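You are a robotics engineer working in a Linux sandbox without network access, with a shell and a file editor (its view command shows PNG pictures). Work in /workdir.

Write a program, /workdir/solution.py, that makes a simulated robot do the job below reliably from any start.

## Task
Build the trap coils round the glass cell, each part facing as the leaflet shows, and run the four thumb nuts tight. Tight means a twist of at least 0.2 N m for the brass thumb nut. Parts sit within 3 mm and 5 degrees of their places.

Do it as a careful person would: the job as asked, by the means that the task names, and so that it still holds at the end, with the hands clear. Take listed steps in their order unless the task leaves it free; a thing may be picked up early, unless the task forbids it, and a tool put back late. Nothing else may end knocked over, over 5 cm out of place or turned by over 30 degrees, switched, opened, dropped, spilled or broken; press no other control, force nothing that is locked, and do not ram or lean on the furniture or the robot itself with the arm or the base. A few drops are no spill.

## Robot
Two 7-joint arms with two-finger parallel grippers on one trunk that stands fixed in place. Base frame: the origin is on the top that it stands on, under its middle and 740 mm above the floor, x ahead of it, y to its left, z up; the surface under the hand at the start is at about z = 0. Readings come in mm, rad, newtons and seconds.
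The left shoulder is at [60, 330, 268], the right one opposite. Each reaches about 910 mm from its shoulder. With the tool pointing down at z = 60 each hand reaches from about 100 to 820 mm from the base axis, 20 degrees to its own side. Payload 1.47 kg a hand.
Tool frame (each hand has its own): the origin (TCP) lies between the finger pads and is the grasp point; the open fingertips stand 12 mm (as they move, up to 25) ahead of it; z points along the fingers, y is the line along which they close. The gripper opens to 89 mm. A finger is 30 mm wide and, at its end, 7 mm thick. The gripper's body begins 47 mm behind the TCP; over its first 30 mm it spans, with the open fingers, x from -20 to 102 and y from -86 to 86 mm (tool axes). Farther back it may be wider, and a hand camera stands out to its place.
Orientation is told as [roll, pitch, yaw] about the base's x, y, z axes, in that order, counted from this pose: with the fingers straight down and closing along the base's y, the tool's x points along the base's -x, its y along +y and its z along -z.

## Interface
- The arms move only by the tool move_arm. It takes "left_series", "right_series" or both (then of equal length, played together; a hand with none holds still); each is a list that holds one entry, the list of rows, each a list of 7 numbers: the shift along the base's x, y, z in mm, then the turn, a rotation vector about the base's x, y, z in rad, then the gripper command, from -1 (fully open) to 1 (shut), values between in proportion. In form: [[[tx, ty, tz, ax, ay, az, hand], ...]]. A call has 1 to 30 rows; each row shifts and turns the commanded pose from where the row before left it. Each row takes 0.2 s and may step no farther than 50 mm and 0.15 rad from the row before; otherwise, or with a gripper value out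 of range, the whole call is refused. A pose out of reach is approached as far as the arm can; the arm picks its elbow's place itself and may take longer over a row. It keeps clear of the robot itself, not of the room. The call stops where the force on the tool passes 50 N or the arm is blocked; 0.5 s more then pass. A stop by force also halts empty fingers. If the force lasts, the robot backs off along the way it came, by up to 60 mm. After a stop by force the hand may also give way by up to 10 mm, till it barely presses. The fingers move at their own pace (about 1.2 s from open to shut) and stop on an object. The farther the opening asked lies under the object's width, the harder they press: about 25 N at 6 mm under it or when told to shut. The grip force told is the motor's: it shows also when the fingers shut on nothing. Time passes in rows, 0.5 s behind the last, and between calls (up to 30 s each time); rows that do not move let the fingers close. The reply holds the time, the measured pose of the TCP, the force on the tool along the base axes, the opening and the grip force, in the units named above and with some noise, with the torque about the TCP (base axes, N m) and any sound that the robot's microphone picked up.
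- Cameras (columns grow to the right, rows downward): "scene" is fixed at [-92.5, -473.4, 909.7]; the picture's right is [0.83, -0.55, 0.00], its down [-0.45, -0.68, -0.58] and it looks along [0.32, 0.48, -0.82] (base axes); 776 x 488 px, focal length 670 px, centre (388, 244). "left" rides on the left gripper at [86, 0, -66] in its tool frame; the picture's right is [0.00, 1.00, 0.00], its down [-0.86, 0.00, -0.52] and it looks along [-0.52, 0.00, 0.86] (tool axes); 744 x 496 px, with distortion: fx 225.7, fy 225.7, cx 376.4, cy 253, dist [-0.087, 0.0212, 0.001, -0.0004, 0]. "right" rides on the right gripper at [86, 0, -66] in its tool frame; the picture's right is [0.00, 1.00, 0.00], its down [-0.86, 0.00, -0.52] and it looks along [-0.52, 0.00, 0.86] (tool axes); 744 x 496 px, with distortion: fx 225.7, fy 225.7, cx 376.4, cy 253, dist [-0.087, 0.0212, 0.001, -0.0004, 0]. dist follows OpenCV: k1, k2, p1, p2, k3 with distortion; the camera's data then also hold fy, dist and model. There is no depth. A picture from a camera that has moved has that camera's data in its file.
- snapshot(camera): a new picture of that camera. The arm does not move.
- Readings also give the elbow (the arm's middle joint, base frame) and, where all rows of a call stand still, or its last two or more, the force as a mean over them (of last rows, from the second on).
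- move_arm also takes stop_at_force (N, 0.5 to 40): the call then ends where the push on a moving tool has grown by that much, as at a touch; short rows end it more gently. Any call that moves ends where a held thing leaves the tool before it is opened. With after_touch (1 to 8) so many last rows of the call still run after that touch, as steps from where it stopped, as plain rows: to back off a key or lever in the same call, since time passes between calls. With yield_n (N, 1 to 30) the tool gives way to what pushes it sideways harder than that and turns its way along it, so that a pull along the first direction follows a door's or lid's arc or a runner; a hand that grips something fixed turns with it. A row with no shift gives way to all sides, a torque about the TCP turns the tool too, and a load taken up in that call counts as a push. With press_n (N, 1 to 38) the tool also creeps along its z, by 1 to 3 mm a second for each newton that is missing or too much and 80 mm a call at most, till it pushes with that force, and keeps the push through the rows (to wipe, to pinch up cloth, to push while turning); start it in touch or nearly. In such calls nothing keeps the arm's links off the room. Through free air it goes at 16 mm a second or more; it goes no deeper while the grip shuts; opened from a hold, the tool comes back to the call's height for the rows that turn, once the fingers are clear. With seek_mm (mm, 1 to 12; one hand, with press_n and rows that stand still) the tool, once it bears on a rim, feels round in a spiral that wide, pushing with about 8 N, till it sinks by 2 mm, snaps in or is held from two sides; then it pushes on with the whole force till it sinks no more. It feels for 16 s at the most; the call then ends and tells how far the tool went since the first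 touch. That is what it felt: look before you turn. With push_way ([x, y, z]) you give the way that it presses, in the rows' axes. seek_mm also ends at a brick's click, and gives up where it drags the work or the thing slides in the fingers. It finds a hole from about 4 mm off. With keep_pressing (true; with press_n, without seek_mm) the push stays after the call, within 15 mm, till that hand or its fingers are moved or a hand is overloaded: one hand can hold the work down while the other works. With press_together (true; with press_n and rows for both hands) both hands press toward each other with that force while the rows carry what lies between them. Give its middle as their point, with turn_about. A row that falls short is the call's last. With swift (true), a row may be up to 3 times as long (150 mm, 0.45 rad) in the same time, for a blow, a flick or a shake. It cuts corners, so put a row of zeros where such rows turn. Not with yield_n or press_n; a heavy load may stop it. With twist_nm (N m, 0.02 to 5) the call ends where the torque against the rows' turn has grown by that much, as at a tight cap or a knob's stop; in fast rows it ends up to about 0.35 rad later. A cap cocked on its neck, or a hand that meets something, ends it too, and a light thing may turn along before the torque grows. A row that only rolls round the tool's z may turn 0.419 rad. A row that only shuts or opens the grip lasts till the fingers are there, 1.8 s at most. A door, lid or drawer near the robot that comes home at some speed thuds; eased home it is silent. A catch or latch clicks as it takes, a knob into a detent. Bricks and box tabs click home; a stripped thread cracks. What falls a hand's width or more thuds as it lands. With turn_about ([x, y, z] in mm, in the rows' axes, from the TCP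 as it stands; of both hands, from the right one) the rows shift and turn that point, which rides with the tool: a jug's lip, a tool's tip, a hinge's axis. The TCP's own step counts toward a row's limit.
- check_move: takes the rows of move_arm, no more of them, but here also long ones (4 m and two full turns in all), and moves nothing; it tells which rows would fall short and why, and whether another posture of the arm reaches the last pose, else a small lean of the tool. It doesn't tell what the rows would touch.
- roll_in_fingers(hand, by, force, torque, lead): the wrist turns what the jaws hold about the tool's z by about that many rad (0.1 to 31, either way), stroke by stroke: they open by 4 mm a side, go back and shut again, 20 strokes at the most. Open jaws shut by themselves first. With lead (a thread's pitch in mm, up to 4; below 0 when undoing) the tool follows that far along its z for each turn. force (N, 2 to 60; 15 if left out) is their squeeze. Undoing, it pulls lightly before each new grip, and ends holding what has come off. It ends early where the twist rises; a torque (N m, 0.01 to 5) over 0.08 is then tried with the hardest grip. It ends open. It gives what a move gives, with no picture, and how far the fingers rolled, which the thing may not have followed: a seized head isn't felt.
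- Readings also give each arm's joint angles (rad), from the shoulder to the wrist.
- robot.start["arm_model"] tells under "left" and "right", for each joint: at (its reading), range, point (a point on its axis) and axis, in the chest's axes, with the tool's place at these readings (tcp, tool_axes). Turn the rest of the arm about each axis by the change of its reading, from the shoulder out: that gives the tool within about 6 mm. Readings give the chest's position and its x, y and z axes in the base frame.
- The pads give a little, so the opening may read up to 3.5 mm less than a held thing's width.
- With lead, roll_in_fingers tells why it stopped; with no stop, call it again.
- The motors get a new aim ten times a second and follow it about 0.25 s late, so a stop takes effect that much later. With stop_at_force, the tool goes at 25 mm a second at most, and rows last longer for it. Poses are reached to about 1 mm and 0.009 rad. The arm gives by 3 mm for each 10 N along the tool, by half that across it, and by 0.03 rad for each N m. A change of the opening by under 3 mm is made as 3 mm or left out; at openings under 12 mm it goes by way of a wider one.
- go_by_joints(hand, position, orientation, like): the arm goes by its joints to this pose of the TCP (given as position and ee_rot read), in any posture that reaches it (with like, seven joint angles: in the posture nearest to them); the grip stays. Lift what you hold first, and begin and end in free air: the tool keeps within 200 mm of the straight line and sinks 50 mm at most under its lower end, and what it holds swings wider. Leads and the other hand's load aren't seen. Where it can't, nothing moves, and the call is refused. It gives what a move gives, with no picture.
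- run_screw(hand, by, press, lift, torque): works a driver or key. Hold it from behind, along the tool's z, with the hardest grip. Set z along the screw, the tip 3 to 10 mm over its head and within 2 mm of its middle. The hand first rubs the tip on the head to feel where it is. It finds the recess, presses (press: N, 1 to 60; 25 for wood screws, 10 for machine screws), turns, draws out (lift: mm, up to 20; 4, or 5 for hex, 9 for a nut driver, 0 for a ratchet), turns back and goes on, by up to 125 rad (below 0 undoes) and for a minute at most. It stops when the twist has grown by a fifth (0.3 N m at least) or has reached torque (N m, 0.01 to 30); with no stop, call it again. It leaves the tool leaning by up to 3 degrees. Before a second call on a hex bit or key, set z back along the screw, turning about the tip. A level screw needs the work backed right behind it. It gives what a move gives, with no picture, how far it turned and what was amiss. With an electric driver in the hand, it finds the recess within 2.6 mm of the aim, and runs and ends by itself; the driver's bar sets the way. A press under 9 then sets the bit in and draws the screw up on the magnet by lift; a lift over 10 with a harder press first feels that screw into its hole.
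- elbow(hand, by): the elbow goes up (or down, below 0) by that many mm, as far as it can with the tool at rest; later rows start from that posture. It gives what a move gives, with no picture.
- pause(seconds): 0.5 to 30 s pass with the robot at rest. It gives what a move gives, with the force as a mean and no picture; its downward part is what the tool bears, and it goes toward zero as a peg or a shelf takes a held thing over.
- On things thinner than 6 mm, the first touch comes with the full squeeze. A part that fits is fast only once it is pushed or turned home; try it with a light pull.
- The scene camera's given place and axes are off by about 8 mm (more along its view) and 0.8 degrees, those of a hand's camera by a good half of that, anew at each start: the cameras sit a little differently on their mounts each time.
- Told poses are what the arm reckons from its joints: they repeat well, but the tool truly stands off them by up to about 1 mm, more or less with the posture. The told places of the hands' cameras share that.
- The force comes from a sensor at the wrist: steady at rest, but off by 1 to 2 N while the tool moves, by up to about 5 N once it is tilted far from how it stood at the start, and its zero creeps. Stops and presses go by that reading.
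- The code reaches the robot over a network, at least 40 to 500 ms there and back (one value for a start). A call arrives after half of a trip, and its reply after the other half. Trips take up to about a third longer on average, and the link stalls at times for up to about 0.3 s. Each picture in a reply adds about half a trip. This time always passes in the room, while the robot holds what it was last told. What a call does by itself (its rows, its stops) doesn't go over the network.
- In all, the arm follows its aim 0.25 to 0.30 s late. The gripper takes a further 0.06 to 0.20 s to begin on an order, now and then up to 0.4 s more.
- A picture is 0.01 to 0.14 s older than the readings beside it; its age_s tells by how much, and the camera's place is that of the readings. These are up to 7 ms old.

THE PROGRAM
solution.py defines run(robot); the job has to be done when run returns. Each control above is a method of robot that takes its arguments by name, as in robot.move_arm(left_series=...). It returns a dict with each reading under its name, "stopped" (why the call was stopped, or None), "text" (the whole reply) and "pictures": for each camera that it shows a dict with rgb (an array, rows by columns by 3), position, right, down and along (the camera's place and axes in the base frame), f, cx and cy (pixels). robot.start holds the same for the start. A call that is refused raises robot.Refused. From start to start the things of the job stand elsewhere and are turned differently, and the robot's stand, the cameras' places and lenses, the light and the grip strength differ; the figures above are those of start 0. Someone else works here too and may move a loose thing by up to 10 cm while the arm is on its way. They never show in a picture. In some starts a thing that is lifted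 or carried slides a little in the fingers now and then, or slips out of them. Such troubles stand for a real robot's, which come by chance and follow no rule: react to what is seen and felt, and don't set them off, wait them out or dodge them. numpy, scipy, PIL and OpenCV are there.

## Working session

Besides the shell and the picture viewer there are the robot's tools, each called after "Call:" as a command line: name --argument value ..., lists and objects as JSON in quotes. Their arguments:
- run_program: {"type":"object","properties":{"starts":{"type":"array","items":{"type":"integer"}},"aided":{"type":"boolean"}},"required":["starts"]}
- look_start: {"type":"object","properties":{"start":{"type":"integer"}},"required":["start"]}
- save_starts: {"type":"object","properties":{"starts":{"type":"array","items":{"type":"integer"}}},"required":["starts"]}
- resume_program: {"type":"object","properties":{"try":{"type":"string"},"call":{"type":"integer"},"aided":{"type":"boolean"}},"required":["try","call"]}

Start 0 reads:
clock: 0.0
left_position: [377.0, 106.1, 310.1]
left_ee_rot: [0.0, 0.0, 0.0]
left_ft_force: [0.0, 0.0, 0.0]
left_ft_torque: [0.0, 0.0, 0.0]
left_gripper_width: 88.8
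left_finger_force: 0.0
left_joint angles: [0.871, -0.318, -0.22, 2.119, -0.07, 1.333, -2.461]
left_elbow: [41.2, 370.0, 561.9]
right_position: [385.9, -254.6, 353.2]
right_ee_rot: [0.0, 0.0, 0.002]
right_ft_force: [0.0, 0.0, 0.0]
right_ft_torque: [0.0, 0.0, 0.0]
right_gripper_width: 88.8
right_finger_force: 0.0
right_joint angles: [1.311, -0.735, -0.714, 2.11, -0.456, 1.625, -2.429]
right_elbow: [50.1, -500.0, 512.0]
chest position: [-0.0, -0.0, 268.0]
chest axes: [[1.0, 0.0004, 0.0], [-0.0004, 1.0, 0.0], [0.0, 0.0, 1.0]]
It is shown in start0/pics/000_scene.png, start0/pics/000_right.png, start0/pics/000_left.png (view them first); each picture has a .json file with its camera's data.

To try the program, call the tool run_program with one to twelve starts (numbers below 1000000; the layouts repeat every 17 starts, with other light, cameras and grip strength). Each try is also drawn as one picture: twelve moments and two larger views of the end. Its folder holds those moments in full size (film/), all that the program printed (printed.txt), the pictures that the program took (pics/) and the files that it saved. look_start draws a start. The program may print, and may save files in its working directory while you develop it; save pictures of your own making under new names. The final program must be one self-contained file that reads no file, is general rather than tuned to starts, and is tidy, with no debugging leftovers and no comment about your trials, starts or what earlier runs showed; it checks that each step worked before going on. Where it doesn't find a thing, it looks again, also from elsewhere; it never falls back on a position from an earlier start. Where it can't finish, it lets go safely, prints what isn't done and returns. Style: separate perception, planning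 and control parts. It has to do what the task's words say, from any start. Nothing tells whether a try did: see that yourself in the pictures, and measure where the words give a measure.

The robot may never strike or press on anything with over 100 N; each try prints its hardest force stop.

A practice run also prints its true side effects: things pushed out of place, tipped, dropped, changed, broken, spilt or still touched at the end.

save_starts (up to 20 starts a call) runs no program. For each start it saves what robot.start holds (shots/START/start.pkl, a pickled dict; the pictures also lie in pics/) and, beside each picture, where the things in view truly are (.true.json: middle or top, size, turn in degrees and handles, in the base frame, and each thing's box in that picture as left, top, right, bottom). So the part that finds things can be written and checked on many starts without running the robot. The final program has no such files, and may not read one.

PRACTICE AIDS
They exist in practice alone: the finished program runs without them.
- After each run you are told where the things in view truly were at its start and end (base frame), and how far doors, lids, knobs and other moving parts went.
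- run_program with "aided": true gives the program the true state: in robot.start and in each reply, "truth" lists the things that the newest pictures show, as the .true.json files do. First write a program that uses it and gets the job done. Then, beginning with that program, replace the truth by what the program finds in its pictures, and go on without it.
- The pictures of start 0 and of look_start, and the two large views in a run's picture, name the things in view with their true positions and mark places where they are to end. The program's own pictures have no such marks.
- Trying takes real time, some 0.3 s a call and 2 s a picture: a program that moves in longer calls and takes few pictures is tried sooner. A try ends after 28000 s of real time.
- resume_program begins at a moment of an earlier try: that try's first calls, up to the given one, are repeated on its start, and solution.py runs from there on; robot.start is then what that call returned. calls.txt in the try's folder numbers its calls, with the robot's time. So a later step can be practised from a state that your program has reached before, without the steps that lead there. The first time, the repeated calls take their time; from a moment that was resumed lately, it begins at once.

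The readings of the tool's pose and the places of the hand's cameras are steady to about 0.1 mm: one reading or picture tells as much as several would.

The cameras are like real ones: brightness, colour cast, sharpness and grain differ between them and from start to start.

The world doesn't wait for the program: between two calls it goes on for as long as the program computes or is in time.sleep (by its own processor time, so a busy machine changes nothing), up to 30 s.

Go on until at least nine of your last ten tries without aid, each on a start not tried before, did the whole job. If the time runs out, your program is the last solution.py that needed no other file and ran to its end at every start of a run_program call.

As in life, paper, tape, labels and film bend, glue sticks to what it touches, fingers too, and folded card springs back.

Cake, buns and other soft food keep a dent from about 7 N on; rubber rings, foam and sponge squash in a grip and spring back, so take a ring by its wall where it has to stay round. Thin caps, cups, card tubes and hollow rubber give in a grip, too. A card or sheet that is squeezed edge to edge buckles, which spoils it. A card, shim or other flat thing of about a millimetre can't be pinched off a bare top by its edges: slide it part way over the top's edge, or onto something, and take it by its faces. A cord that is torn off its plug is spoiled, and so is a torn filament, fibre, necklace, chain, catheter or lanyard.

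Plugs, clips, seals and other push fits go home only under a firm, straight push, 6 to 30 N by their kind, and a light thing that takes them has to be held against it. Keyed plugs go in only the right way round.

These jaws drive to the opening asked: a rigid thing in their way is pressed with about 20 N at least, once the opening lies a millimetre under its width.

```bash
cd /workdir; ls -laR . | head -50; cat start0/pics/*.json; nproc; free -g; python3 -V; python3 -c "import cv2, scipy, numpy; print(cv2.__version__, scipy.__version__, numpy.__version__)"
```

```text
.:
total 16
drwxr-xr-x  4 agent agent 4096 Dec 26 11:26 .
drwxr-xr-x 22 root  root  4096 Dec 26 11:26 ..
drwxr-xr-x  2 agent agent 4096 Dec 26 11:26 pics
drwxr-xr-x  3 agent agent 4096 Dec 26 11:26 start0

./pics:
total 8
drwxr-xr-x 2 agent agent 4096 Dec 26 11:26 .
drwxr-xr-x 4 agent agent 4096 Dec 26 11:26 ..

./start0:
total 12
drwxr-xr-x 3 agent agent 4096 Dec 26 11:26 .
drwxr-xr-x 4 agent agent 4096 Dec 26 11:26 ..
drwxr-xr-x 2 agent agent 4096 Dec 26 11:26 pics

./start0/pics:
total 1432
drwxr-xr-x 2 agent agent   4096 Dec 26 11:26 .
drwxr-xr-x 3 agent agent   4096 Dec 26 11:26 ..
-rw-r--r-- 1 agent agent    270 Jan  1  1970 000_left.json
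-rw-r--r-- 1 agent agent 510454 Jan  1  1970 000_left.png
-rw-r--r-- 1 agent agent    271 Jan  1  1970 000_right.json
-rw-r--r-- 1 agent agent 400142 Jan  1  1970 000_right.png
-rw-r--r-- 1 agent agent    194 Jan  1  1970 000_scene.json
-rw-r--r-- 1 agent agent 529109 Jan  1  1970 000_scene.png
{"position": [290.2, 106.6, 376.8], "right": [-0.001, 1.0, -0.0009], "down": [0.8548, 0.0014, 0.5189], "along": [0.5189, -0.0003, -0.8548], "f": 225.7, "cx": 376.4, "cy": 253.0, "fy": 225.7, "dist": [-0.087, 0.0212, 0.001, -0.0004, 0], "model": "radial", "age_s": 0.109}{"position": [298.8, -255.5, 419.7], "right": [-0.0016, 1.0, -0.001], "down": [0.8549, 0.0019, 0.5187], "along": [0.5187, -0.0001, -0.8549], "f": 225.7, "cx": 376.4, "cy": 253.0, "fy": 225.7, "dist": [-0.087, 0.0212, 0.001, -0.0004, 0], "model": "radial", "age_s": 0.101}{"position": [-92.5, -473.4, 909.7], "right": [0.8344, -0.5511, 0.0], "down": [-0.4494, -0.6804, -0.5789], "along": [0.319, 0.483, -0.8154], "f": 670.4, "cx": 388.0, "cy": 244.0, "age_s": 0.118}2
               total        used        free      shared  buff/cache   available
Mem:               3           0           3           0           0           3
Swap:              0           0           0
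Python 3.13.15
4.12.0 1.16.1 2.3.5
```

View /workdir/start0/pics/000_scene.png

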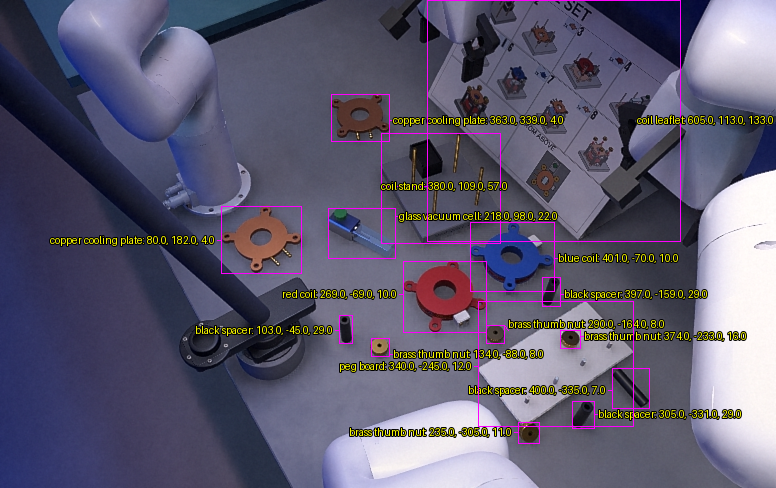

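View /workdir/start0/pics/000_right.png

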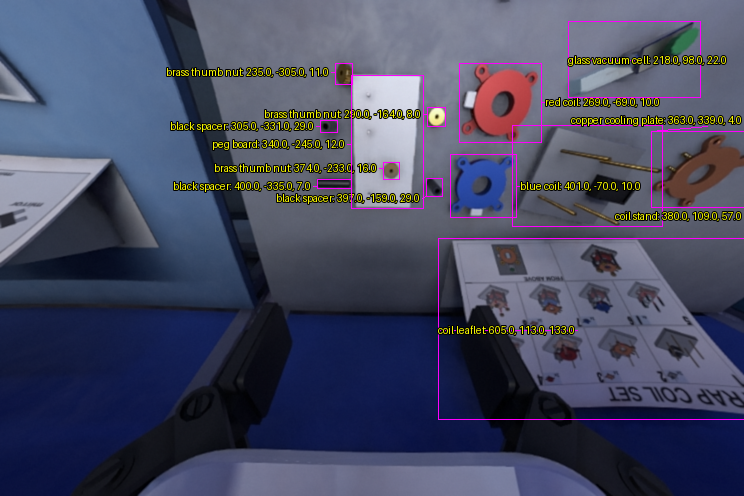

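View /workdir/start0/pics/000_left.png

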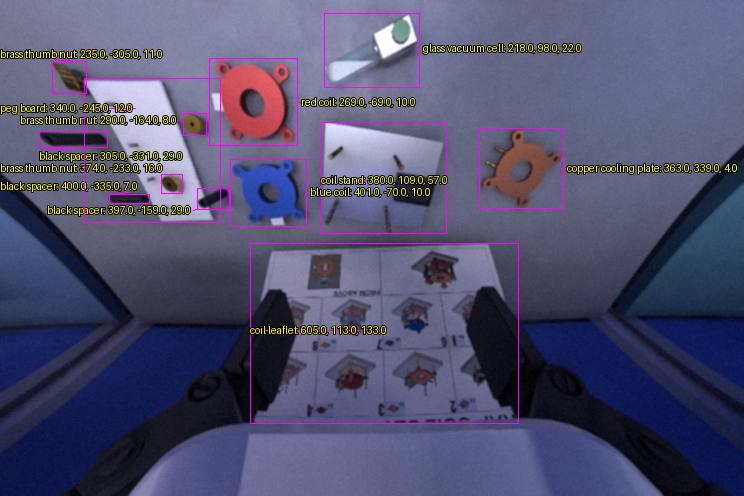

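Call:
save_starts --starts '[0,1,2,3,4,5,6,7,8,9,10,11,12,13,14,15,16]'

```text
shots/0: start.pkl, pics/000_scene.true.json, pics/000_right.true.json, pics/000_left.true.json
shots/1: start.pkl, pics/000_scene.true.json, pics/000_right.true.json, pics/000_left.true.json
shots/2: start.pkl, pics/000_scene.true.json, pics/000_right.true.json, pics/000_left.true.json
shots/3: start.pkl, pics/000_scene.true.json, pics/000_right.true.json, pics/000_left.true.json
shots/4: start.pkl, pics/000_scene.true.json, pics/000_right.true.json, pics/000_left.true.json
shots/5: start.pkl, pics/000_scene.true.json, pics/000_right.true.json, pics/000_left.true.json
shots/6: start.pkl, pics/000_scene.true.json, pics/000_right.true.json, pics/000_left.true.json
shots/7: start.pkl, pics/000_scene.true.json, pics/000_right.true.json, pics/000_left.true.json
shots/8: start.pkl, pics/000_scene.true.json, pics/000_right.true.json, pics/000_left.true.json
shots/9: start.pkl, pics/000_scene.true.json, pics/000_right.true.json, pics/000_left.true.json
shots/10: start.pkl, pics/000_scene.true.json, pics/000_right.true.json, pics/000_left.true.json
shots/11: start.pkl, pics/000_scene.true.json, pics/000_right.true.json, pics/000_left.true.json
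shots/12: start.pkl, pics/000_scene.true.json, pics/000_right.true.json, pics/000_left.true.json
shots/13: start.pkl, pics/000_scene.true.json, pics/000_right.true.json, pics/000_left.true.json
shots/14: start.pkl, pics/000_scene.true.json, pics/000_right.true.json, pics/000_left.true.json
shots/15: start.pkl, pics/000_scene.true.json, pics/000_right.true.json, pics/000_left.true.json
shots/16: start.pkl, pics/000_scene.true.json, pics/000_right.true.json, pics/000_left.true.json
```

```bash
cd /workdir; ls -la shots/0 shots/0/pics; cat shots/0/pics/000_scene.true.json; echo; python3 -c "
import pickle
d=pickle.load(open('shots/0/start.pkl','rb'))
for k,v in d.items():
    if k=='pictures':
        for c,p in v.items(): print(c,{a:(b.shape if hasattr(b,'shape') else b) for a,b in p.items()})
    else: print(k,repr(v))
"
```

```text
shots/0:
total 3292
drwxr-xr-x  3 agent agent    4096 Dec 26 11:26 .
drwxr-xr-x 19 agent agent    4096 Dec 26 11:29 ..
drwxr-xr-x  2 agent agent    4096 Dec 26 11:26 pics
-rw-r--r--  1 agent agent 3355068 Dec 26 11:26 start.pkl

shots/0/pics:
total 1452
drwxr-xr-x 2 agent agent   4096 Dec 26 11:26 .
drwxr-xr-x 3 agent agent   4096 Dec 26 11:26 ..
-rw-r--r-- 1 agent agent    270 Jan  1  1970 000_left.json
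-rw-r--r-- 1 agent agent 523115 Jan  1  1970 000_left.png
-rw-r--r-- 1 agent agent   2634 Jan  1  1970 000_left.true.json
-rw-r--r-- 1 agent agent    271 Jan  1  1970 000_right.json
-rw-r--r-- 1 agent agent 400828 Jan  1  1970 000_right.png
-rw-r--r-- 1 agent agent   2638 Jan  1  1970 000_right.true.json
-rw-r--r-- 1 agent agent    194 Jan  1  1970 000_scene.json
-rw-r--r-- 1 agent agent 527066 Jan  1  1970 000_scene.png
-rw-r--r-- 1 agent agent   2728 Jan  1  1970 000_scene.true.json
{"time_s": 0.0, "things": [{"name": "coil stand", "centre": [380.0, 109.0, 57.0], "size": [144.0, 174.0, 114.0], "yaw": -9.0, "tilt": 0, "foot_top_z": [0.0, 114.0], "box": [381, 133, 500, 243]}, {"name": "copper cooling plate", "centre": [80.0, 182.0, 4.0], "size": [112.0, 99.0, 8.0], "yaw": 101.0, "tilt": 0, "foot_top_z": [0.0, 8.0], "box": [221, 206, 301, 273]}, {"name": "red coil", "centre": [269.0, -69.0, 10.0], "size": [108.0, 99.0, 19.0], "yaw": -95.0, "tilt": 0, "foot_top_z": [0.0, 19.0], "box": [403, 261, 486, 332]}, {"name": "glass vacuum cell", "centre": [218.0, 98.0, 22.0], "size": [30.0, 118.0, 44.0], "yaw": 24.0, "tilt": 0, "foot_top_z": [0.0, 44.0], "box": [328, 208, 395, 258]}, {"name": "blue coil", "centre": [401.0, -70.0, 10.0], "size": [108.0, 99.0, 19.0], "yaw": 3.0, "tilt": 0, "foot_top_z": [0.0, 19.0], "box": [470, 222, 554, 291]}, {"name": "copper cooling plate", "centre": [363.0, 339.0, 4.0], "size": [112.0, 99.0, 8.0], "yaw": 67.0, "tilt": 0, "foot_top_z": [0.0, 8.0], "box": [331, 94, 389, 141]}, {"name": "black spacer", "centre": [103.0, -45.0, 29.0], "size": [16.0, 16.0, 58.0], "yaw": 155.0, "tilt": 0, "foot_top_z": [0.0, 58.0], "box": [339, 315, 352, 343]}, {"name": "black spacer", "centre": [397.0, -159.0, 29.0], "size": [16.0, 16.0, 58.0], "yaw": -152.0, "tilt":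 0, "foot_top_z": [0.0, 58.0], "box": [542, 277, 560, 306]}, {"name": "black spacer", "centre": [400.0, -335.0, 7.0], "size": [16.0, 16.0, 58.0], "yaw": 179.0, "tilt": 90, "foot_top_z": [-3.0, 18.0], "box": [612, 368, 649, 408]}, {"name": "black spacer", "centre": [305.0, -331.0, 29.0], "size": [16.0, 16.0, 58.0], "yaw": -25.0, "tilt": 0, "foot_top_z": [0.0, 58.0], "box": [572, 401, 594, 428]}, {"name": "brass thumb nut", "centre": [134.0, -88.0, 8.0], "size": [26.0, 26.0, 15.0], "yaw": 5.0, "tilt": 0, "foot_top_z": [0.0, 15.0], "box": [371, 338, 389, 356]}, {"name": "brass thumb nut", "centre": [290.0, -164.0, 8.0], "size": [26.0, 26.0, 15.0], "yaw": 22.0, "tilt": 0, "foot_top_z": [0.0, 15.0], "box": [486, 325, 504, 343]}, {"name": "brass thumb nut", "centre": [235.0, -305.0, 11.0], "size": [26.0, 26.0, 15.0], "yaw": -122.0, "tilt": 43, "foot_top_z": [-6.0, 27.0], "box": [518, 422, 539, 443]}, {"name": "brass thumb nut", "centre": [374.0, -233.0, 16.0], "size": [26.0, 26.0, 15.0], "yaw": -155.0, "tilt": 0, "foot_top_z": [8.0, 23.0], "box": [560, 330, 580, 348]}, {"name": "coil leaflet", "centre": [605.0, 113.0, 133.0], "size": [420.0, 193.0, 265.0], "yaw": -88.0, "tilt": 0, "foot_top_z": [0.0, 265.0], "box": [427, 0, 680, 241]}, {"name": "peg board", "centre": [340.0, -245.0, 12.0], "size": [104.0, 210.0, 24.0], "yaw": -90.0, "tilt": 0, "foot_top_z": [0.0, 24.0], "box": [478, 301, 633, 426]}]}
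stopped None
text 'clock: 0.0\nleft_position: [377.0, 106.1, 310.1]\nleft_ee_rot: [0.0, 0.0, 0.0]\nleft_ft_force: [0.0, 0.0, 0.0]\nleft_ft_torque: [0.0, 0.0, 0.0]\nleft_gripper_width: 88.8\nleft_finger_force: 0.0\nleft_joint angles: [0.871, -0.318, -0.22, 2.119, -0.07, 1.333, -2.461]\nleft_elbow: [41.2, 370.0, 561.9]\nright_position: [385.9, -254.6, 353.2]\nright_ee_rot: [0.0, 0.0, 0.002]\nright_ft_force: [0.0, 0.0, 0.0]\nright_ft_torque: [0.0, 0.0, 0.0]\nright_gripper_width: 88.8\nright_finger_force: 0.0\nright_joint angles: [1.311, -0.735, -0.714, 2.11, -0.456, 1.625, -2.429]\nright_elbow: [50.1, -500.0, 512.0]\nchest position: [-0.0, -0.0, 268.0]\nchest axes: [[1.0, 0.0004, 0.0], [-0.0004, 1.0, 0.0], [0.0, 0.0, 1.0]]'
clock 0.0
left_position [377.0, 106.1, 310.1]
left_ee_rot [0.0, 0.0, 0.0]
left_ft_force [0.0, 0.0, 0.0]
left_ft_torque [0.0, 0.0, 0.0]
left_gripper_width 88.8
left_finger_force 0.0
left_joint angles [0.871, -0.318, -0.22, 2.119, -0.07, 1.333, -2.461]
left_elbow [41.2, 370.0, 561.9]
right_position [385.9, -254.6, 353.2]
right_ee_rot [0.0, 0.0, 0.002]
right_ft_force [0.0, 0.0, 0.0]
right_ft_torque [0.0, 0.0, 0.0]
right_gripper_width 88.8
right_finger_force 0.0
right_joint angles [1.311, -0.735, -0.714, 2.11, -0.456, 1.625, -2.429]
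right_elbow [50.1, -500.0, 512.0]
chest position [-0.0, -0.0, 268.0]
chest axes [[1.0, 0.0004, 0.0], [-0.0004, 1.0, 0.0], [0.0, 0.0, 1.0]]
scene {'position': (3,), 'right': (3,), 'down': (3,), 'along': (3,), 'f': 670.4, 'cx': 388.0, 'cy': 244.0, 'age_s': 0.118, 'rgb': (488, 776, 3)}
right {'position': (3,), 'right': (3,), 'down': (3,), 'along': (3,), 'f': 225.7, 'cx': 376.4, 'cy': 253.0, 'fy': 225.7, 'dist': (5,), 'model': 'radial', 'age_s': 0.101, 'rgb': (496, 744, 3)}
left {'position': (3,), 'right': (3,), 'down': (3,), 'along': (3,), 'f': 225.7, 'cx': 376.4, 'cy': 253.0, 'fy': 225.7, 'dist': (5,), 'model': 'radial', 'age_s': 0.109, 'rgb': (496, 744, 3)}
arm_model {'left': {'at': [0.87179, -0.31695, -0.21921, 2.11866, -0.07016, 1.33308, -2.46161], 'range': [[-3.05433, 3.05433], [-2.02458, 2.05949], [-3.05433, 3.05433], [-0.05236, 3.15905], [-3.05433, 3.05433], [-1.65806, 3.10669], [-3.05433, 3.05433]], 'point': [[60.0, 330.0, 0.0], [60.0, 330.0, 0.0], [1.2, 399.9, 278.4], [41.3, 370.0, 294.4], [317.8, 153.6, 289.0], [317.8, 153.6, 289.0], [377.0, 105.8, 192.0]], 'axis': [[0.0, 0.0, -1.0], [0.7654, 0.6435, 0.0], [0.2005, -0.2385, -0.9502], [0.6141, 0.7863, -0.0678], [-0.7561, 0.6108, 0.2352], [0.6285, 0.7778, 0.0003], [-0.0005, -0.0001, 1.0]], 'slides': [False, False, False, False, False, False, False], 'tcp': [377.0, 105.8, 42.2], 'tool_axes': [[-1.0, -0.0004, -0.0005], [-0.0004, 1.0, 0.0001], [0.0005, 0.0001, -1.0]]}, 'right': {'at': [1.31057, -0.73426, -0.71349, 2.1094, -0.45501, 1.6249, -2.42985], 'range': [[-3.05433, 3.05433], [-2.02458, 2.05949], [-3.05433, 3.05433], [-0.05236, 3.15905], [-3.05433, 3.05433], [-1.65806, 3.10669], [-3.05433, 3.05433]], 'point': [[60.0, -330.0, 0.0], [60.0, -330.0, 0.0], [9.5, -519.7, 217.5], [50.3, -500.1, 244.1], [328.4, -304.6, 332.2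], [328.4, -304.6, 332.2], [385.9, -254.9, 235.2]], 'axis': [[0.0, 0.0, 1.0], [-0.9663, 0.2572, 0.0], [-0.1724, -0.6475, 0.7423], [-0.6056, 0.664, 0.4386], [0.7553, 0.6531, 0.0542], [-0.6541, 0.7564, -0.0002], [0.0003, -0.0001, -1.0]], 'slides': [False, False, False, False, False, False, False], 'tcp': [385.9, -254.9, 85.4], 'tool_axes': [[-1.0, -0.0012, -0.0003], [-0.0012, 1.0, -0.0001], [0.0003, -0.0001, -1.0]]}}
```

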